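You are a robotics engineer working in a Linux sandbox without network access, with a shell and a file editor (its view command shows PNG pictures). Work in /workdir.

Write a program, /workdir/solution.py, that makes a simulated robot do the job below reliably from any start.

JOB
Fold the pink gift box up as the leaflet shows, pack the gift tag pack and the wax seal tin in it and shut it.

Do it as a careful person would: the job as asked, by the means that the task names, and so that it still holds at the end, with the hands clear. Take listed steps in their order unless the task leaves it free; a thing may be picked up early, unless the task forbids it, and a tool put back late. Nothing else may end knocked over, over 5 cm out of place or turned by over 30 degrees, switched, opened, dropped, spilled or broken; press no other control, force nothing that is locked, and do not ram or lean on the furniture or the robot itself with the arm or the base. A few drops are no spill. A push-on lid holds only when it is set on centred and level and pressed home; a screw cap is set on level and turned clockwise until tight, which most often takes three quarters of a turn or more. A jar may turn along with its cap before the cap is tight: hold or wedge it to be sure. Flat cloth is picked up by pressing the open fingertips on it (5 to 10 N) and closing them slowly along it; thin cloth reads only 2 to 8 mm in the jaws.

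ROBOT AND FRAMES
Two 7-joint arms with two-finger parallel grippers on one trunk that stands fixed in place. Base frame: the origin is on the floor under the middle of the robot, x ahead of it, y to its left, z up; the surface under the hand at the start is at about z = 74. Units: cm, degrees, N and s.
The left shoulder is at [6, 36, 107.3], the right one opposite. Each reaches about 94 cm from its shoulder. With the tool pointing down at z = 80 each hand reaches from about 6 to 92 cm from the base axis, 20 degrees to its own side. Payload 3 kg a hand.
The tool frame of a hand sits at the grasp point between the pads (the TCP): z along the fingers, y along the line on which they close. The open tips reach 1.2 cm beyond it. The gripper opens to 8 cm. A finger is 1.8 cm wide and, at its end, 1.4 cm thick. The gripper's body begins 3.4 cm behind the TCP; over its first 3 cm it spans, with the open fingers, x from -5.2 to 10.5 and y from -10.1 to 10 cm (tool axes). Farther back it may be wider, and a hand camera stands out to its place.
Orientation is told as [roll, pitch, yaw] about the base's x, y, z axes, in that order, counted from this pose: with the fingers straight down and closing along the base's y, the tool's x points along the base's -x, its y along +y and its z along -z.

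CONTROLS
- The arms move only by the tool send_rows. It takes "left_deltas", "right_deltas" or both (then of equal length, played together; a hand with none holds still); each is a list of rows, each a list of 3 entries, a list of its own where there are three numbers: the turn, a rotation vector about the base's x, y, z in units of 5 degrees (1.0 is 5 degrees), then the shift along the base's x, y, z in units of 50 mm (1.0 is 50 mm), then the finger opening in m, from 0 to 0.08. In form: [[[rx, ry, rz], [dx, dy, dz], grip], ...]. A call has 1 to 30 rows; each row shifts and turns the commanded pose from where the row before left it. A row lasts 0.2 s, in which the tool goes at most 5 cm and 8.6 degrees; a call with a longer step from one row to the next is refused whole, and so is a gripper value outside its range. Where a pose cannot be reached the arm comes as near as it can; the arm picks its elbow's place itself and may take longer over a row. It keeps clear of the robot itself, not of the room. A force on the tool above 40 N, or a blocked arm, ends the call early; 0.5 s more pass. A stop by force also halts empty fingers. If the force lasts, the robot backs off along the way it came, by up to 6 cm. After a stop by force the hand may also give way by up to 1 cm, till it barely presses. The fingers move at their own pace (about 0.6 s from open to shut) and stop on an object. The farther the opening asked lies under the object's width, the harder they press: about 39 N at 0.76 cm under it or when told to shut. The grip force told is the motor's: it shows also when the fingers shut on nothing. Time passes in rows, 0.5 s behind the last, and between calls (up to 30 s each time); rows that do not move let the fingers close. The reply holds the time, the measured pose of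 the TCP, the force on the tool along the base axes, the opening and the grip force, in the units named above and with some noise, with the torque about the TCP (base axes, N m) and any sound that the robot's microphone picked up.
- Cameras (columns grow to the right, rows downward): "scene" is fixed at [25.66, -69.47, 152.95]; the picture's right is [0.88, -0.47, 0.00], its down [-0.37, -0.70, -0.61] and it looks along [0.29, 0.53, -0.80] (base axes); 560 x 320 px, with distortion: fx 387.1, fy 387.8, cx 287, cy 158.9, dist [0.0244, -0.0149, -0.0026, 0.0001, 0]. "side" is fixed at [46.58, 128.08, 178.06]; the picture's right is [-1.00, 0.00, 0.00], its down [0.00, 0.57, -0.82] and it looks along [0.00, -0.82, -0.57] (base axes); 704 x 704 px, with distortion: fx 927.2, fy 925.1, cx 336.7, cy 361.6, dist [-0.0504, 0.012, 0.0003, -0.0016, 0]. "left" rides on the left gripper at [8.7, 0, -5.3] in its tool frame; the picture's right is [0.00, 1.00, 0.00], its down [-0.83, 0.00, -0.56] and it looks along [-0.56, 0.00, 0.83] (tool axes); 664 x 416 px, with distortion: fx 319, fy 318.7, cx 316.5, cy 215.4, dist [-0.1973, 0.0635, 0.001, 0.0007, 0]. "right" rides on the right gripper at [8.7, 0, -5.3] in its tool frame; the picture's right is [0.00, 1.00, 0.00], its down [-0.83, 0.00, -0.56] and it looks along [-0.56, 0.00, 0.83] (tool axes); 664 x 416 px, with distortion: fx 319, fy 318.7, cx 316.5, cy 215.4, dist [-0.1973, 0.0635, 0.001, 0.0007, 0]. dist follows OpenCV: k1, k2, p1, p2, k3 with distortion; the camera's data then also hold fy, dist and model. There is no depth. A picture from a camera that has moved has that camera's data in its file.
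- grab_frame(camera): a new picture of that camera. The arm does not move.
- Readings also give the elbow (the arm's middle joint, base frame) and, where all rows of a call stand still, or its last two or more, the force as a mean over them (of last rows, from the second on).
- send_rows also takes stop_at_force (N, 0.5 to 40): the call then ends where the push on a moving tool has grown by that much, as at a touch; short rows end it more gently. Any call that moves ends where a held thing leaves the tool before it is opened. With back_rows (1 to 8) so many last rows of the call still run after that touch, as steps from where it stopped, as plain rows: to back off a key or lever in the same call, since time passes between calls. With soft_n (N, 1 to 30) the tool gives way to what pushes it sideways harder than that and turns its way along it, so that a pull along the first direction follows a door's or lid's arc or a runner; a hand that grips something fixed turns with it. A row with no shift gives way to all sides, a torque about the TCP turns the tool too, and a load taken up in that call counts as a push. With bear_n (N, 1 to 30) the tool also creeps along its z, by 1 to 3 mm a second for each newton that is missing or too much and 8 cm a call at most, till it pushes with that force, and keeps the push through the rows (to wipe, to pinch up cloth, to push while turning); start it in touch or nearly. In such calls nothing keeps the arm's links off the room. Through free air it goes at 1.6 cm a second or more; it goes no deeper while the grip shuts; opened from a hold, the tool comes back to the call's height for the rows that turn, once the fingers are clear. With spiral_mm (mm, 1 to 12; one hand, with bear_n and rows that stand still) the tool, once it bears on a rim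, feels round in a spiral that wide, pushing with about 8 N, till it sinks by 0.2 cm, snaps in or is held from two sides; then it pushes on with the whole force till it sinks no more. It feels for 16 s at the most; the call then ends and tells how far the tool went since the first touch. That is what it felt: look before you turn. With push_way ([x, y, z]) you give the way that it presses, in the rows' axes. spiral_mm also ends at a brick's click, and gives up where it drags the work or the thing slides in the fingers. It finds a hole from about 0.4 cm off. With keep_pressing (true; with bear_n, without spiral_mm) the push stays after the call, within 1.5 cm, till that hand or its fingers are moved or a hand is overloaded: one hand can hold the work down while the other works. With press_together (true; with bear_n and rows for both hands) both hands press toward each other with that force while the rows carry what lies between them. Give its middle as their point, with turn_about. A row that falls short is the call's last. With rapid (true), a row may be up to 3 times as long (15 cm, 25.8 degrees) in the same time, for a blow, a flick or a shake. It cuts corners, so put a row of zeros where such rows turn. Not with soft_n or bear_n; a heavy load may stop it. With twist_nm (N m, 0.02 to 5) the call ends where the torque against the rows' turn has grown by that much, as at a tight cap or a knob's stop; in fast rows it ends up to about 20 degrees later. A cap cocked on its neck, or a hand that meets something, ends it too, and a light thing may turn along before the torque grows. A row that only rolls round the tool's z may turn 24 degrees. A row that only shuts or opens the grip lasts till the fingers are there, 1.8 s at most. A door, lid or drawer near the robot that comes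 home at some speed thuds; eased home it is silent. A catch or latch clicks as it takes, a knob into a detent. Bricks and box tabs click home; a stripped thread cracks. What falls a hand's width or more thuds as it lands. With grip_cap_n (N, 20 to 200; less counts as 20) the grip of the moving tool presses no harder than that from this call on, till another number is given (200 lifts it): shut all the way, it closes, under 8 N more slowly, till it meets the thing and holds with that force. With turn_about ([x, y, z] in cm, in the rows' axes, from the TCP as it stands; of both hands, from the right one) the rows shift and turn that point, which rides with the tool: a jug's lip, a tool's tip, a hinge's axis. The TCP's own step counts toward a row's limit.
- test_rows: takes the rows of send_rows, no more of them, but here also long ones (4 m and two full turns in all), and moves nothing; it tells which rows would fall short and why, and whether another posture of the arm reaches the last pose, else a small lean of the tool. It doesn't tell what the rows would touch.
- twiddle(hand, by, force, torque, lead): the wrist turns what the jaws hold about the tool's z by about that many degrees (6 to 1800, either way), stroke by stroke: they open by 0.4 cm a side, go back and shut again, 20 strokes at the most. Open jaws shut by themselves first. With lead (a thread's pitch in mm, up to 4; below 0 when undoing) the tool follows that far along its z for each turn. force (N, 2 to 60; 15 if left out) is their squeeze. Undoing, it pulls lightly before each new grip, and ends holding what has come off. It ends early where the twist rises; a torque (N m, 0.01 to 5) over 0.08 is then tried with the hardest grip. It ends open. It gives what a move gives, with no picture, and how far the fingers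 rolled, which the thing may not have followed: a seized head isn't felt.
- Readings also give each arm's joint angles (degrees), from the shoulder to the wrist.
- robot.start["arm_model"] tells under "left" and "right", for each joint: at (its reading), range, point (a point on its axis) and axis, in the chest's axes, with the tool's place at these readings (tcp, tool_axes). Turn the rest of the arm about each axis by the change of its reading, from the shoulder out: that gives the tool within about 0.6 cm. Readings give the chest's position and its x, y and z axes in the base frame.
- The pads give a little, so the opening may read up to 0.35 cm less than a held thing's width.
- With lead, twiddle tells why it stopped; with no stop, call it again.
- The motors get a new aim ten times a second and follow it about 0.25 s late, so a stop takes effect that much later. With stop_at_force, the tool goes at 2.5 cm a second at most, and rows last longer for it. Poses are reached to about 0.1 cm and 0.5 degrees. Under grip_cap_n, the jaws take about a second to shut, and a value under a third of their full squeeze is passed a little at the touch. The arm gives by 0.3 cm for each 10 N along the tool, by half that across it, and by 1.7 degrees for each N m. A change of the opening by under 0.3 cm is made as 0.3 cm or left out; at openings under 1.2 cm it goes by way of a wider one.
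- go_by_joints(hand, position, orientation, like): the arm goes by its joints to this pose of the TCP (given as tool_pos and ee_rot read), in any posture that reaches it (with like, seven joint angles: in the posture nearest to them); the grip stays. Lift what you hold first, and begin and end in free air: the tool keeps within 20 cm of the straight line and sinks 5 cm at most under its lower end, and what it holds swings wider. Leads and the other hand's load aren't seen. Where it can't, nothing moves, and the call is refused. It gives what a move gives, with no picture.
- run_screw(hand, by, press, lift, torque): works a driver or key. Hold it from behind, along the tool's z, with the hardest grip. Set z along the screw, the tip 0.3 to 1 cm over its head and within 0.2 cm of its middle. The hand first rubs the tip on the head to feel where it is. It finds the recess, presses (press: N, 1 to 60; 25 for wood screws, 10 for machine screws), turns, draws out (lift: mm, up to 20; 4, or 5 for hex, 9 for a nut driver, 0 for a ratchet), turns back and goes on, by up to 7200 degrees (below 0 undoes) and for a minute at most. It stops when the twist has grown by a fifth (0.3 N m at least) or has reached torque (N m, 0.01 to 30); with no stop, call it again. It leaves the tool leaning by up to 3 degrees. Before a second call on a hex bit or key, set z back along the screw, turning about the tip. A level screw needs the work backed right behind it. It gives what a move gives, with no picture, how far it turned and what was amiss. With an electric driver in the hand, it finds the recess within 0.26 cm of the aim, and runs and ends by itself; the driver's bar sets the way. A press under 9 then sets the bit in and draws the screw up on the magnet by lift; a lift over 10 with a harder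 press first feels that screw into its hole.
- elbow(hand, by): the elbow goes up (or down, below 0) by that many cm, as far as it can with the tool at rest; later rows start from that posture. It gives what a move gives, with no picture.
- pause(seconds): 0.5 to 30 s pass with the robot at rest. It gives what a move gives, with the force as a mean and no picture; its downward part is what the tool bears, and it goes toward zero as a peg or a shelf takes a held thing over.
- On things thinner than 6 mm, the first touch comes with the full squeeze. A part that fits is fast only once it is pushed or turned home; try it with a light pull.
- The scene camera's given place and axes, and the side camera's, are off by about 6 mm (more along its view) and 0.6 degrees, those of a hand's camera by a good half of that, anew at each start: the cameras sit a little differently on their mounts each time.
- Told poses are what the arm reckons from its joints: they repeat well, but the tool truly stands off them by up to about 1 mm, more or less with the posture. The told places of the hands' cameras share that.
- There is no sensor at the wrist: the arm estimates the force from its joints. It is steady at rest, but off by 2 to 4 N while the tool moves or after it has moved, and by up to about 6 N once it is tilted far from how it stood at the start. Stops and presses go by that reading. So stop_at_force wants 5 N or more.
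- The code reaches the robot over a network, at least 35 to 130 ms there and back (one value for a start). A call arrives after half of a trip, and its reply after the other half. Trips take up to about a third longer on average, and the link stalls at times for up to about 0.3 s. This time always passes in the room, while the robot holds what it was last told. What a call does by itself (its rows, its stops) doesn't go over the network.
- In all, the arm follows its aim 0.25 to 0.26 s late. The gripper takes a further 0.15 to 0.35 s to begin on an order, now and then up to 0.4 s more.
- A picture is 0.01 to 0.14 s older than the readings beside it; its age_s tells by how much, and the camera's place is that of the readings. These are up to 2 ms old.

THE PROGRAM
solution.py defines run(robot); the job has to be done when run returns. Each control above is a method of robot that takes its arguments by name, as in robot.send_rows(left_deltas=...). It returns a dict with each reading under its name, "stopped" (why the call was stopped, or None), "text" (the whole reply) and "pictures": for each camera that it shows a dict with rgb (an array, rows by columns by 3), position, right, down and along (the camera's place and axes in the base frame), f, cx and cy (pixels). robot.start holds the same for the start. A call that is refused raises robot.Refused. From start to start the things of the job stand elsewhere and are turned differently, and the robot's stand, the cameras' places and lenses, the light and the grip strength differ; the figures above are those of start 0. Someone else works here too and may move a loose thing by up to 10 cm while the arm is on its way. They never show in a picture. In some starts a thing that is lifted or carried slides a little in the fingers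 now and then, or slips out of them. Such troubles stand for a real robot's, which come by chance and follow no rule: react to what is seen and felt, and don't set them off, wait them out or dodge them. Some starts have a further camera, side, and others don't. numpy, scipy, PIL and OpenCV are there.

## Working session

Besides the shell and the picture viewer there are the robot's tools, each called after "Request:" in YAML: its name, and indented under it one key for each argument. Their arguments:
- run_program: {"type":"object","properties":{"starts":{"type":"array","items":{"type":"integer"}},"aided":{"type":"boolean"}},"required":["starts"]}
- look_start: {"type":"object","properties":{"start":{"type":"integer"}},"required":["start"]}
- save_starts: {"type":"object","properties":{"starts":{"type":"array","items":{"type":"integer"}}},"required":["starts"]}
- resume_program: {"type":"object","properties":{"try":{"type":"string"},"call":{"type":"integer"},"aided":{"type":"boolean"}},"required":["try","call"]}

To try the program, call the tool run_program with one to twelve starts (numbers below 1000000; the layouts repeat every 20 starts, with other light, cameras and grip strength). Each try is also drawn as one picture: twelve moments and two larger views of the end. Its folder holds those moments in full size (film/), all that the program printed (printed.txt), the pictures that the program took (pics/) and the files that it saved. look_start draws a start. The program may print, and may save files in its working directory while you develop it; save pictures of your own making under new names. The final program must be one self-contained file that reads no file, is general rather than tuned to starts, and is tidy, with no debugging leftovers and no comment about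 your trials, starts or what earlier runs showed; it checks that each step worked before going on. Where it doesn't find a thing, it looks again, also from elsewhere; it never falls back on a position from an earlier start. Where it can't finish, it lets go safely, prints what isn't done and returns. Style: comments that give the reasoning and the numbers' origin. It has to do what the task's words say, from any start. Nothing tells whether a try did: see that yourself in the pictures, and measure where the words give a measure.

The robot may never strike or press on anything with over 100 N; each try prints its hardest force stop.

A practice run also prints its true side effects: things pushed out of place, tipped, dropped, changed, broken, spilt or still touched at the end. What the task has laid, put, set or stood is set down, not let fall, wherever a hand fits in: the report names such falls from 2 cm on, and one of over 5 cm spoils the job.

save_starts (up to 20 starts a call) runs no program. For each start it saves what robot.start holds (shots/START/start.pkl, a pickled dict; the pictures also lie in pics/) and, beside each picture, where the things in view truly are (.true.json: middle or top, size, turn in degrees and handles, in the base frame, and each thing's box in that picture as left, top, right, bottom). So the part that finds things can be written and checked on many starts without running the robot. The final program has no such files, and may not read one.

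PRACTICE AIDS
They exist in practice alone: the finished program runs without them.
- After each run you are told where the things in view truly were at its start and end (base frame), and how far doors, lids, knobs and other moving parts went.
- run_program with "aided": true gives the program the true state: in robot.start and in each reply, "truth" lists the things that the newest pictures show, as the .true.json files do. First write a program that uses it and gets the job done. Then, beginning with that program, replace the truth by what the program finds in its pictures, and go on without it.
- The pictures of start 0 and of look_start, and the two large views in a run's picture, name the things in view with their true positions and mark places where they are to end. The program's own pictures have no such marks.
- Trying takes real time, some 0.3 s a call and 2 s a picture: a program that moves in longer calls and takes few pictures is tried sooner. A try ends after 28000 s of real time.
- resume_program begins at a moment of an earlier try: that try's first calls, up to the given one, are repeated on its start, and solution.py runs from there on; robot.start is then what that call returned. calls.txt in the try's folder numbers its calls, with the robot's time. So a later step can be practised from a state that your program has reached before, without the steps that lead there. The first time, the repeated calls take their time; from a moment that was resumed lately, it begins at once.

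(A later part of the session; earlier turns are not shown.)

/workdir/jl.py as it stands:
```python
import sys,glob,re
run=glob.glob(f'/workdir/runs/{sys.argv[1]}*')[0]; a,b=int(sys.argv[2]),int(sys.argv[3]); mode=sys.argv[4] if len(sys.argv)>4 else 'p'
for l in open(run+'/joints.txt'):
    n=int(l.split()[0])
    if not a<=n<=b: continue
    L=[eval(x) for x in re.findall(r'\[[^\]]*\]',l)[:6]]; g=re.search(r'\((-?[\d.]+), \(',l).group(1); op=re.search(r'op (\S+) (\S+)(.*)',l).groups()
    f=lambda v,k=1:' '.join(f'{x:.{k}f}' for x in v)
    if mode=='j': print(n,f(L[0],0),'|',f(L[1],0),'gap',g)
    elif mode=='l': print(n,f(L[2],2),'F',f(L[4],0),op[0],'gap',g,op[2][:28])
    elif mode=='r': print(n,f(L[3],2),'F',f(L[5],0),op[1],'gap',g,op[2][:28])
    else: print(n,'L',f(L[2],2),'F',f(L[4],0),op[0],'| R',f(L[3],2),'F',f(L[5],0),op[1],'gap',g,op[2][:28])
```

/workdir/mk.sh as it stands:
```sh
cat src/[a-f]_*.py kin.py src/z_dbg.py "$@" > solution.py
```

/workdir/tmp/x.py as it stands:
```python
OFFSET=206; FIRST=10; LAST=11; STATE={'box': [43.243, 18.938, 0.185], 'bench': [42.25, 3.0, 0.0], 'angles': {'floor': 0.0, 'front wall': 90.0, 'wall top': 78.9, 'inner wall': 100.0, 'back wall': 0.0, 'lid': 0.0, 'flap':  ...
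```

Request:
run_program:
  starts: [115,116,118,119,132]

```text
start 115: the program ran to its end; ended at 629 s after 353 calls; force stops 0; side effects: none; picture: runs/083_start115/film.png
truly, at the start (base frame, cm): pink gift box middle [44.3, -5.8, 74.1], turned 148.0 degrees; gift tag pack middle [36.3, 24.3, 74.8], turned -7.0 degrees; pink gift box inside top [44.2, -6.0, 74.3], turned 148.0 degrees; wax seal tin middle [46.6, 20.1, 74.8], turned -79.0 degrees; pink gift box left side middle [53.0, -11.2, 74.1], turned to 0.0 degrees (shut 90.0, open 0.0); pink gift box left back ear middle [47.9, -19.5, 74.1], turned to 0.0 degrees (shut 90.0, open 0.0); pink gift box left front ear middle [58.3, -2.7, 74.1], turned to -0.0 degrees (shut 90.0, open 0.0); pink gift box back wall middle [39.1, -14.2, 74.1], turned to -0.0 degrees (shut 90.0, open 0.0); pink gift box left lid wing middle [42.0, -27.2, 74.1], turned to 0.0 degrees (shut 90.0, open 0.0); pink gift box front wall middle [49.4, 2.5, 74.1], turned to -0.0 degrees (shut 90.0, open 0.0); pink gift box wall top middle [50.8, 4.7, 74.1], turned to -0.0 degrees (shut 90.0, open 0.0); pink gift box lid middle [34.2, -22.1, 74.1], turned to 0.0 degrees (shut 90.0, open 0.0); pink gift box inner wall middle [52.1, 6.7, 74.1], turned to 0.0 degrees (shut 90.0, open 0.0); iron type holder middle [64.0, 14.0, 75.0], turned -90.0 degrees; pink gift box right side middle [35.5, -0.4, 74.1], turned to 0.0 degrees (shut 90.0, open 0.0); gift box leaflet middle [82.5, -9.6, 87.3], turned -86.0 degrees
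truly, at the end (base frame, cm): pink gift box middle [43.5, 18.2, 74.1], turned -180.0 degrees; gift tag pack middle [43.5, 14.8, 75.1], turned 90.0 degrees; pink gift box inside top [43.5, 18.0, 74.3], turned -180.0 degrees; wax seal tin middle [43.6, 21.1, 75.1], turned -124.0 degrees; pink gift box right lid wing middle [35.9, 17.7, 76.7], turned to 90.9 degrees (shut 90.0, open 0.0); pink gift box lid middle [43.5, 17.4, 78.4], turned to 93.5 degrees (shut 90.0, open 0.0); pink gift box right side middle [35.4, 18.1, 76.3], turned to 89.2 degrees (shut 90.0, open 0.0); pink gift box wall top middle [43.5, 25.5, 78.5], turned to 78.5 degrees (shut 90.0, open 0.0); pink gift box right front ear middle [38.0, 25.5, 76.3], turned to 89.5 degrees (shut 90.0, open 0.0); pink gift box right back ear middle [37.8, 10.8, 76.3], turned to 89.5 degrees (shut 90.0, open 0.0); pink gift box lid flap middle [43.5, 24.7, 76.6], turned to 86.0 degrees (shut 90.0, open 0.0); pink gift box inner wall middle [43.5, 25.1, 76.5], turned to 100.3 degrees (shut 90.0, open 0.0); pink gift box front wall middle [43.5, 25.8, 76.3], turned to 89.4 degrees (shut 90.0, open 0.0); pink gift box back wall middle [43.6, 10.4, 76.3], turned to 87.1 degrees (shut 90.0, open 0.0); pink gift box left lid wing middle [51.2, 17.7, 76.7], turned to 92.1 degrees (shut 90.0, open 0.0); pink gift box left front ear middle [49.0, 25.5, 76.3], turned to 89.5 degrees (shut 90.0, open 0.0)
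truly, parts that move: pink gift box left side turns from 90 (shut) to 0 (open) degrees: 0 at the start, -0.1 to 148.8 on the way, 89.3 at the end; pink gift box left back ear turns from 90 (shut) to 0 (open) degrees: 0 at the start, -36.2 to 156.2 on the way, 87.8 at the end; pink gift box left front ear turns from 90 (shut) to 0 (open) degrees: -0 at the start, -36.3 to 155.7 on the way, 89.5 at the end; pink gift box back wall turns from 90 (shut) to 0 (open) degrees: -0 at the start, -0.7 to 90.6 on the way, 87.1 at the end; pink gift box left lid wing turns from 90 (shut) to 0 (open) degrees: 0 at the start, 0 to 162.2 on the way, 92.1 at the end; pink gift box front wall turns from 90 (shut) to 0 (open) degrees: -0 at the start, -0.1 to 91.7 on the way, 89.4 at the end; pink gift box wall top turns from 90 (shut) to 0 (open) degrees: -0 at the start, -0 to 80.7 on the way, 78.5 at the end; pink gift box lid turns from 90 (shut) to 0 (open) degrees: 0 at the start, -0.3 to 93.5 on the way, 93.5 at the end
== 0 clear_table
[14|23]C 44.3 -5.7 -31.8 q1.00 
   mounts [-0.24  0.02  0.06  0.14 -0.01  0.13] [-0.12  0.19  0.35  0.06  0.09 -0.01]
   14 pack 36.3 24.1 84 s0.75 
   14 tin 46.5 20.0 0 s0.80 
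   17 pack 36.2 24.2 84 s0.81 
   26 pack 42.2 41.2 0 s0.81 
   29 tin 46.5 20.0 0 s0.91 
   38 tin 53.7 38.9 0 s0.92 
[43|68]S 44.3 -5.8 -31.8 q1.00 
== 1 fold_first_side
[63|105]S 44.4 -5.8 -32.3 q0.99 s-=85 fe-=-22 be-=-20
== 2 place_blank
[75|125]S 42.2 3.0 -0.1 q0.97 
== 3 fold_second_side
[92|159] 42.0 3.0 -0.9 q0.98 s+=82 fe+=-14 be+=-12
== 4 fold_front_ears
[119|205] 42.0 2.9 -1.1 q0.97 fe+=91 fe-=96
== 5 fold_front_wall
[135|235] 42.0 2.8 -1.2 q0.97 FW=46 WT=4 IW=4
== 6 fold_inner_wall
[145|255] 42.0 2.7 -1.1 q0.95 FW=17 WT=10 IW=57
== 7 lock_inner_wall
   174 heard: click, click
[179|300] 41.9 2.9 -0.6 q0.97 FW=90 WT=79 IW=100
== 8 fold_back_ears
[197|334] 42.0 2.9 -0.8 q0.99 be+=70 be-=65
== 9 move_box_along
[205|345] 43.2 19.0 -0.2 q0.99 
== 10 fold_back_wall
[229|390] 43.1 19.0 0.1 q0.99 BW=11 LID=24 FL=16
[239|414] 43.2 19.1 0.3 q0.99 BW=33 LID=24 FL=28
== 11 fold_wings_and_flap
[253|441] 43.2 19.0 0.2 q0.99 BW=1 LID=27 FL=28
[292|518] 43.3 18.9 -0.0 q0.99 w+=90 w-=88 BW=9 LID=8 FL=69
[294|523]side 43.3 18.9 0.1 q0.97 BW=9 LID=11 FL=72
[308|550] 43.4 18.5 0.1 q0.99 BW=22 LID=13 FL=69
== 12 pack_items
   311 pack 42.0 41.2 0 s0.81 
[320|571] 43.4 18.5 0.2 q0.99 
   320 pack 43.5 15.1 0 s0.85 
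   323 tin 53.7 38.9 0 s0.92 
[332|588] 43.4 18.5 0.2 q0.99 
   332 tin 43.4 21.1 0 s0.92 
== 13 shut_box
[351|625] 43.5 18.1 0.3 q0.99 BW=86 LID=91
[353|628]side 43.6 18.1 0.3 q0.99 LID=93
DONE 86.33855344271468 93.26010201579855

start 116: the program ran to its end; ended at 641 s after 360 calls; force stops 1, the hardest at 40 N; side effects: none; picture: runs/083_start116/film.png
truly, at the start (base frame, cm): pink gift box middle [48.4, -22.3, 74.1], turned -178.0 degrees; gift tag pack middle [39.9, 14.1, 74.8], turned 163.0 degrees; pink gift box inside top [48.4, -22.5, 74.3], turned -178.0 degrees; wax seal tin middle [51.6, 13.7, 74.8], turned -76.0 degrees; iron type holder middle [64.0, 4.0, 75.0], turned -90.0 degrees; pink gift box back wall middle [48.7, -32.1, 74.1], turned to -0.0 degrees (shut 90.0, open 0.0); pink gift box right back ear middle [38.4, -32.3, 74.1], turned to 0.0 degrees (shut 90.0, open 0.0); pink gift box lid middle [48.9, -41.4, 74.1], turned to 0.0 degrees (shut 90.0, open 0.0); pink gift box right lid wing middle [39.6, -42.0, 74.1], turned to 0.0 degrees (shut 90.0, open 0.0); pink gift box left back ear middle [58.9, -31.8, 74.1], turned to 0.0 degrees (shut 90.0, open 0.0); pink gift box right side middle [38.1, -22.6, 74.1], turned to 0.0 degrees (shut 90.0, open 0.0); pink gift box left lid wing middle [58.2, -41.5, 74.1], turned to 0.0 degrees (shut 90.0, open 0.0); pink gift box left side middle [58.7, -22.0, 74.1], turned to 0.0 degrees (shut 90.0, open 0.0); pink gift box lid flap middle [49.1, -50.3, 74.1], turned to 0.0 degrees (shut 90.0, open 0.0); roller handle middle [64.0, -46.1, 76.5], turned -90.0 degrees; pink gift box front wall middle [48.1, -12.5, 74.1], turned to -0.0 degrees (shut 90.0, open 0.0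)
truly, at the end (base frame, cm): pink gift box middle [43.3, 21.2, 74.1], turned -178.0 degrees; gift tag pack middle [43.7, 18.1, 75.1], turned -88.0 degrees; pink gift box inside top [43.3, 21.1, 74.3], turned -178.0 degrees; wax seal tin middle [43.1, 24.2, 75.1], turned -118.0 degrees; pink gift box lid middle [43.3, 20.5, 78.4], turned to 93.2 degrees (shut 90.0, open 0.0); pink gift box right lid wing middle [35.6, 20.5, 76.8], turned to 91.6 degrees (shut 90.0, open 0.0); pink gift box right side middle [35.1, 20.9, 76.3], turned to 89.2 degrees (shut 90.0, open 0.0); pink gift box wall top middle [43.0, 28.6, 78.5], turned to 76.8 degrees (shut 90.0, open 0.0); pink gift box right back ear middle [37.8, 13.7, 76.3], turned to 89.3 degrees (shut 90.0, open 0.0); pink gift box right front ear middle [37.5, 28.4, 76.3], turned to 89.5 degrees (shut 90.0, open 0.0); pink gift box lid flap middle [43.0, 27.7, 76.7], turned to 86.3 degrees (shut 90.0, open 0.0); pink gift box inner wall middle [43.0, 28.2, 76.5], turned to 102.0 degrees (shut 90.0, open 0.0); pink gift box back wall middle [43.6, 13.5, 76.3], turned to 87.1 degrees (shut 90.0, open 0.0); pink gift box front wall middle [43.0, 28.9, 76.3], turned to 89.5 degrees (shut 90.0, open 0.0); pink gift box left lid wing middle [50.9, 21.1, 76.8], turned to 91.9 degrees (shut 90.0, open 0.0); pink gift box left front ear middle [48.5, 28.8, 76.3], turned to 89.5 degrees (shut 90.0, open 0.0)
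truly, parts that move: pink gift box back wall turns from 90 (shut) to 0 (open) degrees: -0 at the start, -0.6 to 90.7 on the way, 87.1 at the end; pink gift box right back ear turns from 90 (shut) to 0 (open) degrees: 0 at the start, -46.8 to 158.5 on the way, 89.3 at the end; pink gift box lid turns from 90 (shut) to 0 (open) degrees: 0 at the start, -2.2 to 93.3 on the way, 93.2 at the end; pink gift box right lid wing turns from 90 (shut) to 0 (open) degrees: 0 at the start, -0.1 to 161.3 on the way, 91.6 at the end; pink gift box left back ear turns from 90 (shut) to 0 (open) degrees: 0 at the start, -33.8 to 155.5 on the way, 87.3 at the end; pink gift box right side turns from 90 (shut) to 0 (open) degrees: 0 at the start, -0.1 to 151.3 on the way, 89.2 at the end; pink gift box left lid wing turns from 90 (shut) to 0 (open) degrees: 0 at the start, 0 to 161.8 on the way, 91.9 at the end; pink gift box left side turns from 90 (shut) to 0 (open) degrees: 0 at the start, 0 to 148.2 on the way, 89.2 at the end
== 0 clear_table
[14|23]C 48.4 -22.2 1.5 q1.00 
   mounts [ 0.07 -0.12 -0.16 -0.35  0.27  0.12] [ 0.21  0.45 -0.73  0.15 -0.1   0.03]
   14 pack 39.9 14.2 72 s0.83 
   14 tin 51.5 13.6 0 s0.85 
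   17 pack 39.9 14.3 72 s0.82 
   26 pack 41.9 40.9 0 s0.85 
   29 tin 51.5 13.7 0 s0.92 
   38 tin 54.0 39.1 0 s0.91 
[42|64]S 48.4 -22.3 1.6 q1.00 
== 1 fold_first_side
[63|105]S 48.6 -22.5 2.3 q0.99 s-=84 fe-=-19 be-=-18
== 2 place_blank
[75|128]S 42.2 3.0 0.3 q0.98 
== 3 fold_second_side
[92|161] 42.1 2.9 -0.7 q0.99 s+=82 fe+=-13 be+=-10
== 4 fold_front_ears
[119|205] 42.0 2.9 -0.6 q0.98 fe+=96 fe-=101
== 5 fold_front_wall
[135|237] 42.0 2.8 -0.6 q0.98 FW=46 WT=5 IW=4
== 6 fold_inner_wall
[145|258] 42.1 2.6 -0.5 q0.97 FW=17 WT=14 IW=52
== 7 lock_inner_wall
   171 heard: click, click
[176|300] 42.0 2.7 -0.2 q0.97 FW=90 WT=79 IW=100
== 8 fold_back_ears
[194|333] 42.1 2.7 -0.3 q0.99 be+=70 be-=75
== 9 move_box_along
[202|344] 43.3 19.0 0.3 q1.00 
== 10 fold_back_wall
[227|388] 43.2 19.0 0.6 q1.00 BW=11 LID=24 FL=16
folding the back wall up: stopped in row 8 (right hand): the force on the tool passed its limit at 40 N (the readings are from after the stop)
[236|402] 43.0 22.5 1.2 q0.99 BW=7 LID=22 FL=28
[246|423] 43.1 22.5 1.4 q0.99 BW=30 LID=19 FL=28
== 11 fold_wings_and_flap
[260|450] 43.1 22.3 1.6 q1.00 BW=17 LID=14 FL=28
[298|527] 43.1 22.4 1.7 q0.97 w+=87 w-=86 BW=21 LID=8 FL=69
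[300|532]side 43.1 22.4 2.0 q0.96 BW=32 LID=-1 FL=57
   307 right handcan: row 12 (row 12: the arm is stretched; short by 1.4 cm and 3.0 degrees)
[314|559] 43.2 21.6 1.9 q0.99 BW=24 LID=9 FL=69
== 12 pack_items
   317 pack 41.9 40.9 0 s0.83 
[327|582] 43.2 21.5 1.8 q0.98 
   327 pack 43.4 18.4 0 s0.85 
   330 tin 54.0 39.1 0 s0.92 
[339|599] 43.2 21.6 1.9 q0.99 
   339 tin 42.9 24.2 0 s0.92 
== 13 shut_box
[358|637] 43.3 21.2 2.2 q1.00 BW=86 LID=91
[360|640]side 43.3 21.2 2.2 q0.99 LID=93
DONE 85.97506513402388 93.19577578154725

start 118: the program ran to its end; ended at 639 s after 354 calls; force stops 0; side effects: none; picture: runs/083_start118/film.png
truly, at the start (base frame, cm): pink gift box middle [46.0, -18.4, 74.1], turned 159.0 degrees; gift tag pack middle [40.7, 9.8, 74.8], turned 73.0 degrees; pink gift box inside top [45.9, -18.5, 74.3], turned 159.0 degrees; wax seal tin middle [52.1, 4.5, 74.8], turned -61.0 degrees; pink gift box back wall middle [42.5, -27.6, 74.1], turned to -0.0 degrees (shut 90.0, open 0.0); pink gift box left back ear middle [52.2, -31.1, 74.1], turned to 0.0 degrees (shut 90.0, open 0.0); pink gift box left side middle [55.6, -22.0, 74.1], turned to 0.0 degrees (shut 90.0, open 0.0); pink gift box right back ear middle [32.9, -23.9, 74.1], turned to 0.0 degrees (shut 90.0, open 0.0); pink gift box right side middle [36.3, -14.7, 74.1], turned to 0.0 degrees (shut 90.0, open 0.0); pink gift box lid middle [39.2, -36.3, 74.1], turned to 0.0 degrees (shut 90.0, open 0.0); pink gift box front wall middle [49.4, -9.1, 74.1], turned to -0.0 degrees (shut 90.0, open 0.0); pink gift box left lid wing middle [47.9, -39.8, 74.1], turned to 0.0 degrees (shut 90.0, open 0.0); iron type holder middle [69.0, -1.0, 75.0], turned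 -90.0 degrees; pink gift box left front ear middle [59.1, -12.6, 74.1], turned to -0.0 degrees (shut 90.0, open 0.0); pink gift box wall top middle [50.3, -6.8, 74.1], turned to -0.0 degrees (shut 90.0, open 0.0); pink gift box right lid wing middle [30.4, -33.3, 74.1], turned to 0.0 degrees (shut 90.0, open 0.0)
truly, at the end (base frame, cm): pink gift box middle [47.2, 18.0, 74.1], turned -180.0 degrees; gift tag pack middle [47.1, 14.9, 75.1], turned 90.0 degrees; wax seal tin middle [47.3, 21.0, 75.1], turned -105.0 degrees; pink gift box right lid wing middle [39.6, 17.6, 76.7], turned to 92.2 degrees (shut 90.0, open 0.0); pink gift box lid middle [47.2, 17.3, 78.3], turned to 93.7 degrees (shut 90.0, open 0.0); pink gift box right side middle [39.1, 18.0, 76.3], turned to 89.3 degrees (shut 90.0, open 0.0); pink gift box wall top middle [47.2, 25.4, 78.5], turned to 78.0 degrees (shut 90.0, open 0.0); pink gift box right front ear middle [41.7, 25.4, 76.3], turned to 89.5 degrees (shut 90.0, open 0.0); pink gift box right back ear middle [41.5, 10.7, 76.3], turned to 89.3 degrees (shut 90.0, open 0.0); pink gift box lid flap middle [47.2, 24.6, 76.5], turned to 85.9 degrees (shut 90.0, open 0.0); pink gift box inner wall middle [47.2, 25.0, 76.5], turned to 100.9 degrees (shut 90.0, open 0.0); pink gift box front wall middle [47.2, 25.7, 76.3], turned to 89.5 degrees (shut 90.0, open 0.0); pink gift box back wall middle [47.3, 10.3, 76.3], turned to 87.1 degrees (shut 90.0, open 0.0); pink gift box left lid wing middle [54.9, 17.6, 76.7], turned to 92.4 degrees (shut 90.0, open 0.0); pink gift box left front ear middle [52.7, 25.4, 76.3], turned to 89.5 degrees (shut 90.0, open 0.0); pink gift box left back ear middle [53.0, 10.7, 76.3], turned to 89.3 degrees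 (shut 90.0, open 0.0)
truly, parts that move: pink gift box back wall turns from 90 (shut) to 0 (open) degrees: -0 at the start, -0.6 to 90.6 on the way, 87.1 at the end; pink gift box left back ear turns from 90 (shut) to 0 (open) degrees: 0 at the start, -33.7 to 155.6 on the way, 89.3 at the end; pink gift box left side turns from 90 (shut) to 0 (open) degrees: 0 at the start, -0.1 to 148.1 on the way, 89.3 at the end; pink gift box right back ear turns from 90 (shut) to 0 (open) degrees: 0 at the start, -56.2 to 157.2 on the way, 89.3 at the end; pink gift box right side turns from 90 (shut) to 0 (open) degrees: 0 at the start, 0 to 154 on the way, 89.3 at the end; pink gift box lid turns from 90 (shut) to 0 (open) degrees: 0 at the start, -0.4 to 93.7 on the way, 93.7 at the end; pink gift box front wall turns from 90 (shut) to 0 (open) degrees: -0 at the start, -0.1 to 91.5 on the way, 89.5 at the end; pink gift box left lid wing turns from 90 (shut) to 0 (open) degrees: 0 at the start, 0 to 162.4 on the way, 92.4 at the end
== 0 clear_table
[14|23]C 45.9 -18.3 -20.6 q1.00 
   mounts [-0.03 -0.28 -1.01 -0.3  -0.23  0.3 ] [ 0.36 -0.16 -0.3  -0.13 -0.15 -0.22]
   14 pack 40.7 9.5 164 s0.82 
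   14 tin 51.9 4.4 0 s0.83 
   17 pack 40.7 9.8 164 s0.82 
   26 pack 42.3 41.2 0 s0.82 
   29 tin 51.9 4.4 0 s0.91 
   38 tin 54.0 39.2 0 s0.91 
[43|66]S 45.9 -18.4 -20.6 q1.00 
== 1 fold_first_side
[62|103]S 46.0 -18.4 -20.9 q0.99 s-=84 fe-=-26 be-=-25
== 2 place_blank
[75|125]S 46.0 3.0 -0.2 q0.93 
== 3 fold_second_side
[91|160] 45.9 2.8 -1.3 q1.00 s+=82 fe+=-13 be+=-13
== 4 fold_front_ears
[117|202] 45.8 2.7 -1.5 q1.00 fe+=90 fe-=90
== 5 fold_front_wall
[134|233] 45.9 2.7 -1.7 q0.99 FW=46 WT=5 IW=4
== 6 fold_inner_wall
[144|253] 45.9 2.5 -1.7 q0.96 FW=18 WT=9 IW=55
== 7 lock_inner_wall
   171 heard: click, click
[176|299] 45.8 2.6 -1.6 q1.00 FW=91 WT=79 IW=100
== 8 fold_back_ears
[194|334] 45.9 2.5 -1.7 q0.99 be+=70 be-=70
== 9 move_box_along
[202|346] 47.0 19.1 -0.2 q1.00 
== 10 fold_back_wall
[227|395] 47.0 19.1 0.1 q0.99 BW=10 LID=25 FL=16
[237|418] 47.1 19.1 0.2 q0.99 BW=37 LID=19 FL=28
== 11 fold_wings_and_flap
[251|447] 47.0 19.1 0.2 q1.00 BW=3 LID=26 FL=28
[291|525] 47.2 18.9 -0.0 q0.99 w+=91 w-=90 BW=6 LID=13 FL=48
[293|529]side 47.1 18.9 0.3 q0.96 BW=9 LID=11 FL=73
   301 right handcan: row 12 (row 12: the arm is stretched; short by 0.7 cm and 1.0 degrees)
[308|557] 47.2 18.3 0.2 q0.99 BW=23 LID=11 FL=69
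== 12 pack_items
   311 pack 42.3 41.2 0 s0.83 
[320|577] 47.2 18.3 0.2 q0.99 
   320 pack 47.3 15.1 0 s0.84 
   323 tin 54.0 39.4 0 s0.90 
[332|596] 47.2 18.3 0.2 q0.99 
   332 tin 47.3 20.9 0 s0.92 
== 13 shut_box
[352|634] 47.2 18.0 0.3 q1.00 BW=85 LID=92
[354|638]side 47.3 18.0 0.3 q0.99 LID=94
DONE 85.7771455783744 93.71462166066455

start 119: the program ran to its end; ended at 641 s after 361 calls; force stops 2, the hardest at 40 N; side effects: none; picture: runs/083_start119/film.png
truly, at the start (base frame, cm): pink gift box middle [47.1, -23.3, 74.1], turned 173.0 degrees; gift tag pack middle [40.5, 6.0, 74.8], turned -151.0 degrees; pink gift box inside top [47.0, -23.4, 74.3], turned 173.0 degrees; wax seal tin middle [51.8, 9.5, 74.8], turned -113.0 degrees; pink gift box back wall middle [45.9, -33.0, 74.1], turned to -0.0 degrees (shut 90.0, open 0.0); pink gift box lid middle [44.8, -42.3, 74.1], turned to 0.0 degrees (shut 90.0, open 0.0); pink gift box left back ear middle [56.1, -34.2, 74.1], turned to 0.0 degrees (shut 90.0, open 0.0); pink gift box left lid wing middle [54.0, -43.6, 74.1], turned to 0.0 degrees (shut 90.0, open 0.0); pink gift box right back ear middle [35.7, -31.7, 74.1], turned to 0.0 degrees (shut 90.0, open 0.0); pink gift box right lid wing middle [35.5, -41.4, 74.1], turned to 0.0 degrees (shut 90.0, open 0.0); pink gift box left side middle [57.3, -24.5, 74.1], turned to 0.0 degrees (shut 90.0, open 0.0); iron type holder middle [69.0, -1.0, 75.0], turned -90.0 degrees; pink gift box right side middle [36.8, -22.0, 74.1], turned to 0.0 degrees (shut 90.0, open 0.0); pink gift box lid flap middle [43.7, -51.0, 74.1], turned to 0.0 degrees (shut 90.0, open 0.0); pink gift box front wall middle [48.2, -13.5, 74.1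], turned to -0.0 degrees (shut 90.0, open 0.0); pink gift box inner wall middle [48.8, -8.6, 74.1], turned to 0.0 degrees (shut 90.0, open 0.0)
truly, at the end (base frame, cm): pink gift box middle [47.2, 22.0, 74.1], turned -179.0 degrees; gift tag pack middle [47.4, 19.0, 75.1], turned -89.0 degrees; pink gift box inside top [47.2, 21.9, 74.3], turned -179.0 degrees; wax seal tin middle [47.0, 24.9, 75.1], turned -156.0 degrees; pink gift box lid middle [47.2, 21.3, 78.4], turned to 93.3 degrees (shut 90.0, open 0.0); pink gift box right lid wing middle [39.5, 21.4, 76.8], turned to 92.0 degrees (shut 90.0, open 0.0); pink gift box right side middle [39.0, 21.9, 76.3], turned to 89.2 degrees (shut 90.0, open 0.0); pink gift box wall top middle [47.0, 29.4, 78.5], turned to 78.0 degrees (shut 90.0, open 0.0); pink gift box right front ear middle [41.5, 29.3, 76.3], turned to 89.5 degrees (shut 90.0, open 0.0); pink gift box right back ear middle [41.6, 14.6, 76.3], turned to 89.3 degrees (shut 90.0, open 0.0); pink gift box lid flap middle [47.0, 28.6, 76.6], turned to 86.3 degrees (shut 90.0, open 0.0); pink gift box inner wall middle [47.0, 29.0, 76.5], turned to 100.8 degrees (shut 90.0, open 0.0); pink gift box front wall middle [47.0, 29.7, 76.3], turned to 89.5 degrees (shut 90.0, open 0.0); pink gift box back wall middle [47.3, 14.3, 76.3], turned to 87.1 degrees (shut 90.0, open 0.0); pink gift box left lid wing middle [54.8, 21.8, 76.8], turned to 92.3 degrees (shut 90.0, open 0.0); pink gift box left front ear middle [52.5, 29.5, 76.3], turned to 89.5 degrees (shut 90.0, open 0.0)
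truly, parts that move: pink gift box back wall turns from 90 (shut) to 0 (open) degrees: -0 at the start, -0.6 to 90.7 on the way, 87.1 at the end; pink gift box lid turns from 90 (shut) to 0 (open) degrees: 0 at the start, -2.6 to 93.3 on the way, 93.3 at the end; pink gift box left back ear turns from 90 (shut) to 0 (open) degrees: 0 at the start, -34 to 157.3 on the way, 88.7 at the end; pink gift box left lid wing turns from 90 (shut) to 0 (open) degrees: 0 at the start, 0 to 162.4 on the way, 92.3 at the end; pink gift box right back ear turns from 90 (shut) to 0 (open) degrees: 0 at the start, -41.1 to 156 on the way, 89.3 at the end; pink gift box right lid wing turns from 90 (shut) to 0 (open) degrees: 0 at the start, -0.1 to 161.8 on the way, 92 at the end; pink gift box left side turns from 90 (shut) to 0 (open) degrees: 0 at the start, 0 to 148.2 on the way, 89.2 at the end; pink gift box right side turns from 90 (shut) to 0 (open) degrees: 0 at the start, 0 to 149.9 on the way, 89.2 at the end
== 0 clear_table
[14|24]C 47.1 -23.2 -6.9 q1.00 
   mounts [ 0.1   0.08 -0.57  0.12 -0.05  0.12] [ 0.05  0.23 -0.01  0.1  -0.18 -0.06]
   14 pack 40.4 6.1 120 s0.81 
   14 tin 51.8 9.5 0 s0.78 
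   17 pack 40.4 6.2 120 s0.82 
   26 pack 42.0 40.7 0 s0.84 
   29 tin 51.6 9.5 0 s0.91 
   38 tin 53.7 38.9 0 s0.92 
[43|69]S 47.0 -23.3 -6.8 q1.00 
== 1 fold_first_side
[61|103]S 47.1 -23.3 -7.1 q0.99 s-=83 fe-=-16 be-=-16
== 2 place_blank
[73|126]S 46.0 3.0 0.2 q0.96 
== 3 fold_second_side
[90|160] 45.9 3.0 -0.7 q0.99 s+=82 fe+=-14 be+=-10
== 4 fold_front_ears
[116|202] 45.9 2.9 -0.6 q1.00 fe+=90 fe-=90
== 5 fold_front_wall
[132|233] 46.0 2.9 -0.6 q1.00 FW=46 WT=4 IW=3
== 6 fold_inner_wall
[142|253] 46.0 2.8 -0.3 q0.98 FW=17 WT=15 IW=51
== 7 lock_inner_wall
   169 heard: click, click
[174|297] 45.9 3.0 0.2 q1.00 FW=90 WT=79 IW=100
== 8 fold_back_ears
[192|331] 45.9 3.0 0.1 q0.99 be+=70 be-=75
== 9 move_box_along
[201|343] 46.9 19.1 -0.1 q0.99 
== 10 fold_back_wall
[225|386] 46.9 19.1 0.5 q1.00 BW=12 LID=22 FL=16
folding the back wall up: stopped in row 8 (right hand): the force on the tool passed its limit at 40 N (the readings are from after the stop)
[234|400] 46.7 23.0 0.6 q0.99 BW=4 LID=23 FL=28
[244|423] 46.8 23.0 0.9 q0.99 BW=31 LID=18 FL=28
== 11 fold_wings_and_flap
[258|450] 46.8 23.0 0.9 q1.00 BW=22 LID=13 FL=28
[300|532] 46.9 23.0 1.2 q0.99 w+=90 w-=89 BW=28 LID=8 FL=28
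[302|537]side 46.8 23.1 1.4 q0.97 BW=35 LID=4 FL=67
   309 right handcan: row 11 (row 11: the arm is stretched; short by 1.5 cm and 3.0 degrees)
[316|563] 46.9 21.8 1.4 q0.99 BW=26 LID=13 FL=69
== 12 pack_items
   319 pack 42.0 40.7 0 s0.84 
[328|584] 47.0 21.8 1.4 q0.97 
   328 pack 47.0 18.7 0 s0.84 
   331 tin 53.7 38.9 0 s0.92 
[340|600] 46.9 21.8 1.4 q0.98 
   340 tin 46.8 24.4 0 s0.91 
== 13 shut_box
[359|637] 47.2 22.0 1.1 q1.00 BW=86 LID=91
[361|641]side 47.2 22.0 1.1 q0.99 LID=93
DONE 85.70769235554349 93.19187650082564

start 132: the program ran to its end; ended at 629 s after 347 calls; force stops 0; side effects: none; picture: runs/083_start132/film.png
truly, at the start (base frame, cm): pink gift box middle [42.8, -27.9, 74.1], turned 164.0 degrees; gift tag pack middle [33.7, 8.2, 74.8], turned 85.0 degrees; pink gift box inside top [42.8, -28.1, 74.3], turned 164.0 degrees; wax seal tin middle [46.7, 4.0, 74.8], turned -109.0 degrees; pink gift box back wall middle [40.2, -37.4, 74.1], turned to -0.0 degrees (shut 90.0, open 0.0); pink gift box left side middle [52.8, -30.7, 74.1], turned to 0.0 degrees (shut 90.0, open 0.0); pink gift box left back ear middle [50.1, -40.1, 74.1], turned to 0.0 degrees (shut 90.0, open 0.0); pink gift box right side middle [32.9, -25.1, 74.1], turned to 0.0 degrees (shut 90.0, open 0.0); pink gift box right back ear middle [30.3, -34.6, 74.1], turned to 0.0 degrees (shut 90.0, open 0.0); pink gift box front wall middle [45.5, -18.5, 74.1], turned to -0.0 degrees (shut 90.0, open 0.0); pink gift box lid middle [37.7, -46.4, 74.1], turned to 0.0 degrees (shut 90.0, open 0.0); pink gift box wall top middle [46.2, -16.1, 74.1], turned to -0.0 degrees (shut 90.0, open 0.0); pink gift box left front ear middle [55.5, -21.1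, 74.1], turned to -0.0 degrees (shut 90.0, open 0.0); pink gift box right front ear middle [35.6, -15.5, 74.1], turned to -0.0 degrees (shut 90.0, open 0.0); pink gift box left lid wing middle [46.6, -49.1, 74.1], turned to 0.0 degrees (shut 90.0, open 0.0); pink gift box right lid wing middle [28.6, -44.1, 74.1], turned to 0.0 degrees (shut 90.0, open 0.0)
truly, at the end (base frame, cm): pink gift box middle [43.5, 18.4, 74.1], turned -179.0 degrees; gift tag pack middle [43.6, 15.2, 75.1], turned 91.0 degrees; pink gift box inside top [43.5, 18.3, 74.3], turned -179.0 degrees; wax seal tin middle [43.4, 21.3, 75.1], turned -152.0 degrees; pink gift box lid middle [43.5, 17.7, 78.3], turned to 93.8 degrees (shut 90.0, open 0.0); pink gift box right lid wing middle [35.9, 17.8, 76.7], turned to 92.0 degrees (shut 90.0, open 0.0); pink gift box right side middle [35.3, 18.2, 76.3], turned to 89.3 degrees (shut 90.0, open 0.0); pink gift box wall top middle [43.3, 25.8, 78.5], turned to 78.8 degrees (shut 90.0, open 0.0); pink gift box right back ear middle [37.9, 10.9, 76.3], turned to 89.5 degrees (shut 90.0, open 0.0); pink gift box right front ear middle [37.8, 25.6, 76.3], turned to 89.5 degrees (shut 90.0, open 0.0); pink gift box lid flap middle [43.3, 24.9, 76.5], turned to 85.7 degrees (shut 90.0, open 0.0); pink gift box inner wall middle [43.3, 25.4, 76.5], turned to 100.0 degrees (shut 90.0, open 0.0); pink gift box back wall middle [43.7, 10.7, 76.3], turned to 87.1 degrees (shut 90.0, open 0.0); pink gift box front wall middle [43.3, 26.1, 76.3], turned to 89.4 degrees (shut 90.0, open 0.0); pink gift box left lid wing middle [51.1, 18.2, 76.7], turned to 93.6 degrees (shut 90.0, open 0.0); pink gift box left front ear middle [48.8, 25.9, 76.3], turned to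 89.5 degrees (shut 90.0, open 0.0)
truly, parts that move: pink gift box back wall turns from 90 (shut) to 0 (open) degrees: -0 at the start, -0.7 to 90.6 on the way, 87.1 at the end; pink gift box left side turns from 90 (shut) to 0 (open) degrees: 0 at the start, -0.1 to 148.7 on the way, 89.6 at the end; pink gift box left back ear turns from 90 (shut) to 0 (open) degrees: 0 at the start, -36.1 to 156.3 on the way, 88 at the end; pink gift box right side turns from 90 (shut) to 0 (open) degrees: 0 at the start, 0 to 148.8 on the way, 89.3 at the end; pink gift box right back ear turns from 90 (shut) to 0 (open) degrees: 0 at the start, -36.7 to 159.1 on the way, 89.5 at the end; pink gift box front wall turns from 90 (shut) to 0 (open) degrees: -0 at the start, -0 to 92 on the way, 89.4 at the end; pink gift box lid turns from 90 (shut) to 0 (open) degrees: 0 at the start, -0.3 to 93.8 on the way, 93.8 at the end; pink gift box wall top turns from 90 (shut) to 0 (open) degrees: -0 at the start, -0 to 81.7 on the way, 78.8 at the end
== 0 clear_table
[14|24]C 42.8 -27.9 -15.8 q1.00 
   mounts [ 0.04 -0.33 -0.45  0.14 -0.03 -0.17] [ 0.4  -0.01 -0.11 -0.01 -0.28  0.02]
   14 pack 33.8 8.0 176 s0.82 
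   14 tin 46.7 4.0 0 s0.87 
   17 pack 33.8 8.3 176 s0.81 
   26 pack 41.7 41.2 0 s0.81 
   30 tin 46.7 4.1 0 s0.91 
   39 tin 54.0 38.8 0 s0.92 
[44|69]S 42.8 -27.8 -15.8 q1.00 
== 1 fold_first_side
[62|103]S 42.9 -27.8 -16.1 q0.99 s-=82 fe-=-14 be-=-13
== 2 place_blank
[74|127]S 42.1 3.0 -0.0 q1.00 
== 3 fold_second_side
[90|159] 41.9 2.9 -1.0 q1.00 s+=82 fe+=-14 be+=-12
== 4 fold_front_ears
[118|210] 41.8 3.0 -1.4 q1.00 fe+=90 fe-=91
== 5 fold_front_wall
[134|240] 41.9 2.8 -1.5 q0.99 FW=47 WT=4 IW=3
== 6 fold_inner_wall
[144|260] 41.9 2.7 -1.4 q0.99 FW=16 WT=13 IW=53
== 7 lock_inner_wall
   169 heard: click, click
[174|302] 41.8 2.9 -1.0 q1.00 FW=90 WT=79 IW=100
== 8 fold_back_ears
[192|337] 41.8 2.8 -1.1 q0.99 be+=70 be-=70
== 9 move_box_along
[200|350] 43.2 19.0 0.1 q0.99 
== 10 fold_back_wall
[224|393] 43.3 19.0 0.3 q0.99 BW=11 LID=24 FL=16
[234|415] 43.3 19.1 0.4 q0.99 BW=34 LID=21 FL=28
== 11 fold_wings_and_flap
[248|441] 43.3 19.1 0.3 q0.99 BW=3 LID=26 FL=28
[286|517] 43.2 19.0 1.1 q0.99 w+=93 w-=91 BW=13 LID=7 FL=69
[288|521]side 43.2 19.1 1.2 q0.97 BW=10 LID=14 FL=69
[302|551] 43.3 18.7 1.6 q0.99 BW=23 LID=16 FL=69
== 12 pack_items
   305 pack 41.7 41.2 0 s0.81 
[314|571] 43.3 18.7 1.5 q0.99 
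   314 pack 43.5 15.4 0 s0.82 
   317 tin 54.0 38.8 0 s0.92 
[326|589] 43.3 18.7 1.5 q0.99 
   326 tin 43.1 21.4 0 s0.92 
== 13 shut_box
[345|625] 43.4 18.3 1.4 q1.00 BW=86 LID=91
[347|628]side 43.5 18.4 1.3 q0.97 LID=93
DONE 86.21068411623389 93.31282116969881
```

```bash
cd /workdir; python jl.py 083_start116 226 246 p | cut -c1-200; echo; python jl.py 083_start119 226 234 p | cut -c1-200; echo; python jl.py 083_start115 230 237 p | cut -c1-200; grep -n stopped runs/083_start119/joints.txt | cut -c1-12,150-400; cat rs.py
```

```text
226 L 43.19 28.04 93.30 F -1 0 0 8.0 | R 43.47 -15.96 91.21 F 0 -2 0 0.0 gap 31.9  
228 L 43.15 27.97 93.32 F 1 -2 -0 8.0 | R 43.53 -9.80 80.98 F 2 -1 1 0.0 gap 31.7  
229 L 43.16 27.26 83.11 F 0 -1 -1 0.0 | R 43.55 -9.81 80.95 F 2 -2 0 0.0 gap 33.6  
230 L 43.08 27.31 79.72 F -1 -1 0 0.0 | R 43.54 -9.78 80.95 F 2 -1 1 0.0 gap 33.7  
231 L 43.09 27.37 79.60 F -3 1 18 0.0 | R 43.52 -9.78 80.96 F 2 -1 0 0.0 gap 33.7  
232 L 43.17 27.62 79.62 F 0 0 1 0.0 | R 43.56 -3.77 78.62 F 2 -4 1 0.0 gap 28.0  stopped in row 8 (right han
233 L 43.11 27.57 87.11 F -1 -0 -2 0.0 | R 43.54 -3.69 78.56 F 2 -2 0 0.0 gap 28.1  
234 L 43.18 27.53 87.19 F 2 -0 -1 0.0 | R 43.45 -3.75 87.30 F 2 -2 -0 0.0 gap 27.9  
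235 L 43.05 27.90 93.17 F -2 1 -2 7.94 | R 43.56 -16.12 91.19 F 1 -1 0 0.0 gap 32.0  
237 L 43.05 27.88 93.17 F -2 1 -1 7.94 | R 43.53 -6.26 80.95 F 1 -2 0 0.0 gap 28.2  
238 L 42.91 30.77 83.05 F -1 -0 0 0.0 | R 43.58 -6.33 80.92 F 1 -2 0 0.0 gap 33.7  
239 L 42.85 30.80 79.67 F -1 -0 2 0.0 | R 43.56 -6.31 80.93 F 1 -2 0 0.0 gap 33.6  
240 L 42.86 30.85 79.57 F -1 1 16 0.0 | R 43.55 -6.31 80.94 F 1 -2 0 0.0 gap 33.8  
241 L 42.96 31.08 79.50 F -2 7 17 0.0 | R 43.11 18.27 87.73 F 2 -3 2 0.0 gap 9.8  
242 L 42.96 31.06 79.50 F -2 7 17 0.0 | R 43.11 18.25 87.73 F 2 -2 2 0.0 gap 9.8  
243 L 42.96 31.06 79.48 F 0 7 19 0.0 | R 43.51 -6.26 83.94 F 0 0 -0 0.0 gap 34.2  
244 L 42.76 31.43 92.63 F -1 1 -1 7.96 | R 43.78 -12.61 91.12 F 0 0 0 0.0 gap 32.0  
245 L 42.79 31.47 93.32 F -0 -1 -0 7.96 | R 43.78 -12.56 91.17 F -0 0 0 0.0 gap 32.1  

226 L 47.01 28.07 93.25 F -0 2 1 7.99 | R 47.19 -9.64 80.96 F -3 2 2 0.0 gap 31.6  
227 L 46.84 27.39 83.12 F -1 3 0 0.0 | R 47.20 -9.65 80.95 F -1 1 1 0.0 gap 33.7  
228 L 46.84 27.47 79.67 F -0 3 -0 0.0 | R 47.19 -9.62 80.96 F -1 1 2 0.0 gap 33.7  
229 L 46.87 27.52 79.57 F -2 5 16 0.0 | R 47.17 -9.63 80.97 F -1 1 2 0.0 gap 33.8  
230 L 46.99 28.00 79.57 F 0 5 0 0.0 | R 47.15 -3.24 78.86 F 1 -2 2 0.85 gap 28.0  stopped in row 8 (right han
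231 L 46.96 27.87 87.23 F 1 2 -2 0.0 | R 47.13 -3.18 78.78 F -1 2 2 0.0 gap 27.9  
232 L 46.98 27.85 87.20 F 1 3 -2 0.0 | R 47.06 -3.27 87.26 F 1 1 -0 0.0 gap 27.7  
233 L 46.75 27.99 93.19 F -1 1 0 7.98 | R 47.13 -15.94 91.30 F -1 2 2 0.0 gap 31.9  

230 L 43.23 28.02 93.32 F -2 1 -0 7.97 | R 43.14 -9.59 80.97 F -1 -0 -1 0.0 gap 31.6  
231 L 43.13 27.34 83.11 F -1 -2 0 0.0 | R 43.16 -9.63 80.87 F -1 -0 -0 0.0 gap 33.6  
232 L 43.14 27.42 79.73 F -2 0 2 0.0 | R 43.16 -9.61 80.87 F -1 -0 0 0.0 gap 33.6  
233 L 43.13 27.43 79.60 F -2 2 15 0.0 | R 43.14 -9.62 80.88 F -1 -0 0 0.0 gap 33.7  
234 L 43.24 27.63 79.55 F -1 5 18 0.0 | R 43.15 14.91 87.68 F 0 -0 -1 0.0 gap 9.8  
235 L 43.24 27.61 79.55 F -1 5 18 0.0 | R 43.14 14.90 87.68 F 1 -0 -0 0.0 gap 9.8  
236 L 43.22 27.48 79.54 F -1 1 19 0.0 | R 43.33 -9.50 83.87 F -1 0 -1 0.0 gap 33.9  
237 L 43.05 27.95 92.71 F 0 -0 0 7.97 | R 43.29 -15.78 91.11 F -0 0 -2 0.0 gap 31.8  
26:34 61.2 [7] [47.97, -49.94, 108.03] F [0.5, 0.9, 0.4] [-0.7, 0.1, -0.9] op 4.7 7.99 stopped in row 1 (left hand): the force on the tool changed by as much as was asked; the commanded pose now lies on the row's line, as far along as the tool got
40:51 84.0 [[48.75, -27.7, 75.57] F [-0.9, 0.2, 0.5] [-5.0, -2.0, 26.0] op 0.0 6.99 stopped in row 13 (left hand): the force on the tool changed by as much as was asked; the commanded pose now lies on the row's line, as far along as the tool got
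41:52 85.4 [48.75, -27.7, 75.58] F [-1.0, 0.6, 1.2] [-4.8, -1.9, 25.9] op 0.0 6.99 stopped in row 4 (left hand): the force on the tool changed by as much as was asked; the commanded pose now lies on the row's line, as far along as the tool got
67:82 143.2  [59.8, -3.19, 75.4] F [-3.6, 4.5, 26.8] [1.5, -0.9, -0.2] op 6.99 0.0 stopped in row 12 (right hand): the force on the tool changed by as much as was asked; the commanded pose now lies on the row's line, as far along as the tool got
68:83 144.8 ] [59.72, -3.19, 75.41] F [-4.0, 3.8, 26.6] [2.1, -0.3, -1.3] op 6.99 0.0 stopped in row 5 (right hand): the force on the tool changed by as much as was asked; the commanded pose now lies on the row's line, as far along as the tool got
107:124 217.48] [45.92, -1.96, 75.56] F [0.3, 3.7, -0.1] [-5.3, -2.7, 25.9] op 0.0 6.99 stopped in row 13 (left hand): the force on the tool changed by as much as was asked; the commanded pose now lies on the row's line, as far along as the tool got
108:125 219.48] [45.92, -1.96, 75.56] F [1.3, 3.8, 0.0] [-5.2, -2.7, 25.9] op 0.0 6.99 stopped in row 6 (left hand): the force on the tool changed by as much as was asked; the commanded pose now lies on the row's line, as far along as the tool got
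188:210 360.] [51.53, -11.98, 75.38] F [-3.0, 6.6, 26.7] [-1.1, -2.0, -1.4] op 3.01 0.0 stopped in row 14 (right hand): the force on the tool changed by as much as was asked; the commanded pose now lies on the row's line, as far along as the tool got
189:211 361.] [51.52, -11.98, 75.38] F [-3.2, 6.9, 26.8] [-0.6, -1.9, -0.5] op 3.02 0.0 stopped in row 4 (right hand): the force on the tool changed by as much as was asked; the commanded pose now lies on the row's line, as far along as the tool got
207:230 396.79.57] [47.15, -3.24, 78.86] F [0.5, 4.6, 0.3] [1.2, -2.5, 2.4] op 0.0 0.85 stopped in row 8 (right hand): the force on the tool passed its limit at 40 N (the readings are from after the stop); the commanded pose is now the measured one
237:263 459.75.75] [56.31, -9.94, 83.17] F [-0.8, 1.7, 3.5] [-0.2, 0.4, -1.4] op 2.98 0.0 stopped in row 2 (left hand): the force on the tool passed its limit at 40 N (the readings are from after the stop); the commanded pose is now the measured one
245:271 471.59] [59.86, -1.06, 75.36] F [-3.0, 5.3, 27.3] [1.9, 2.1, -1.0] op 3.0 0.0 stopped in row 9 (right hand): the force on the tool changed by as much as was asked; the commanded pose now lies on the row's line, as far along as the tool got
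246:272 472.59] [59.83, -1.1, 75.4] F [-3.0, 5.2, 27.5] [3.0, 1.2, -1.4] op 3.0 0.0 stopped in row 5 (right hand): the force on the tool changed by as much as was asked; the commanded pose now lies on the row's line, as far along as the tool got
258:284 497.58] [34.75, -1.53, 75.36] F [-3.0, 3.8, 27.0] [-3.3, 2.0, -0.6] op 3.0 0.0 stopped in row 13 (right hand): the force on the tool changed by as much as was asked; the commanded pose now lies on the row's line, as far along as the tool got
259:285 499.58] [34.76, -1.53, 75.39] F [-2.8, 3.4, 26.8] [-2.8, 1.3, -0.6] op 3.0 0.0 stopped in row 5 (right hand): the force on the tool changed by as much as was asked; the commanded pose now lies on the row's line, as far along as the tool got
# python rs.py RUN FIRST LAST [extra]: builds for resuming RUN at the start of step FIRST
import sys,glob,subprocess
run=glob.glob(f'/workdir/runs/{sys.argv[1]}*')[0]
for l in open(run+'/states.txt'):
    k,n,st=l.split(' ',2)
    if k==sys.argv[2]: break
else: sys.exit('no such step')
open('/workdir/tmp/x.py','w').write(f'OFFSET={n}; FIRST={k}; LAST={sys.argv[3]}; STATE={st}\n'+(sys.argv[4] if len(sys.argv)>4 else '')+'\n')
subprocess.run('sh mk.sh tmp/x.py',shell=True,cwd='/workdir'); print(run.split('/')[-1],'call',n)
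```

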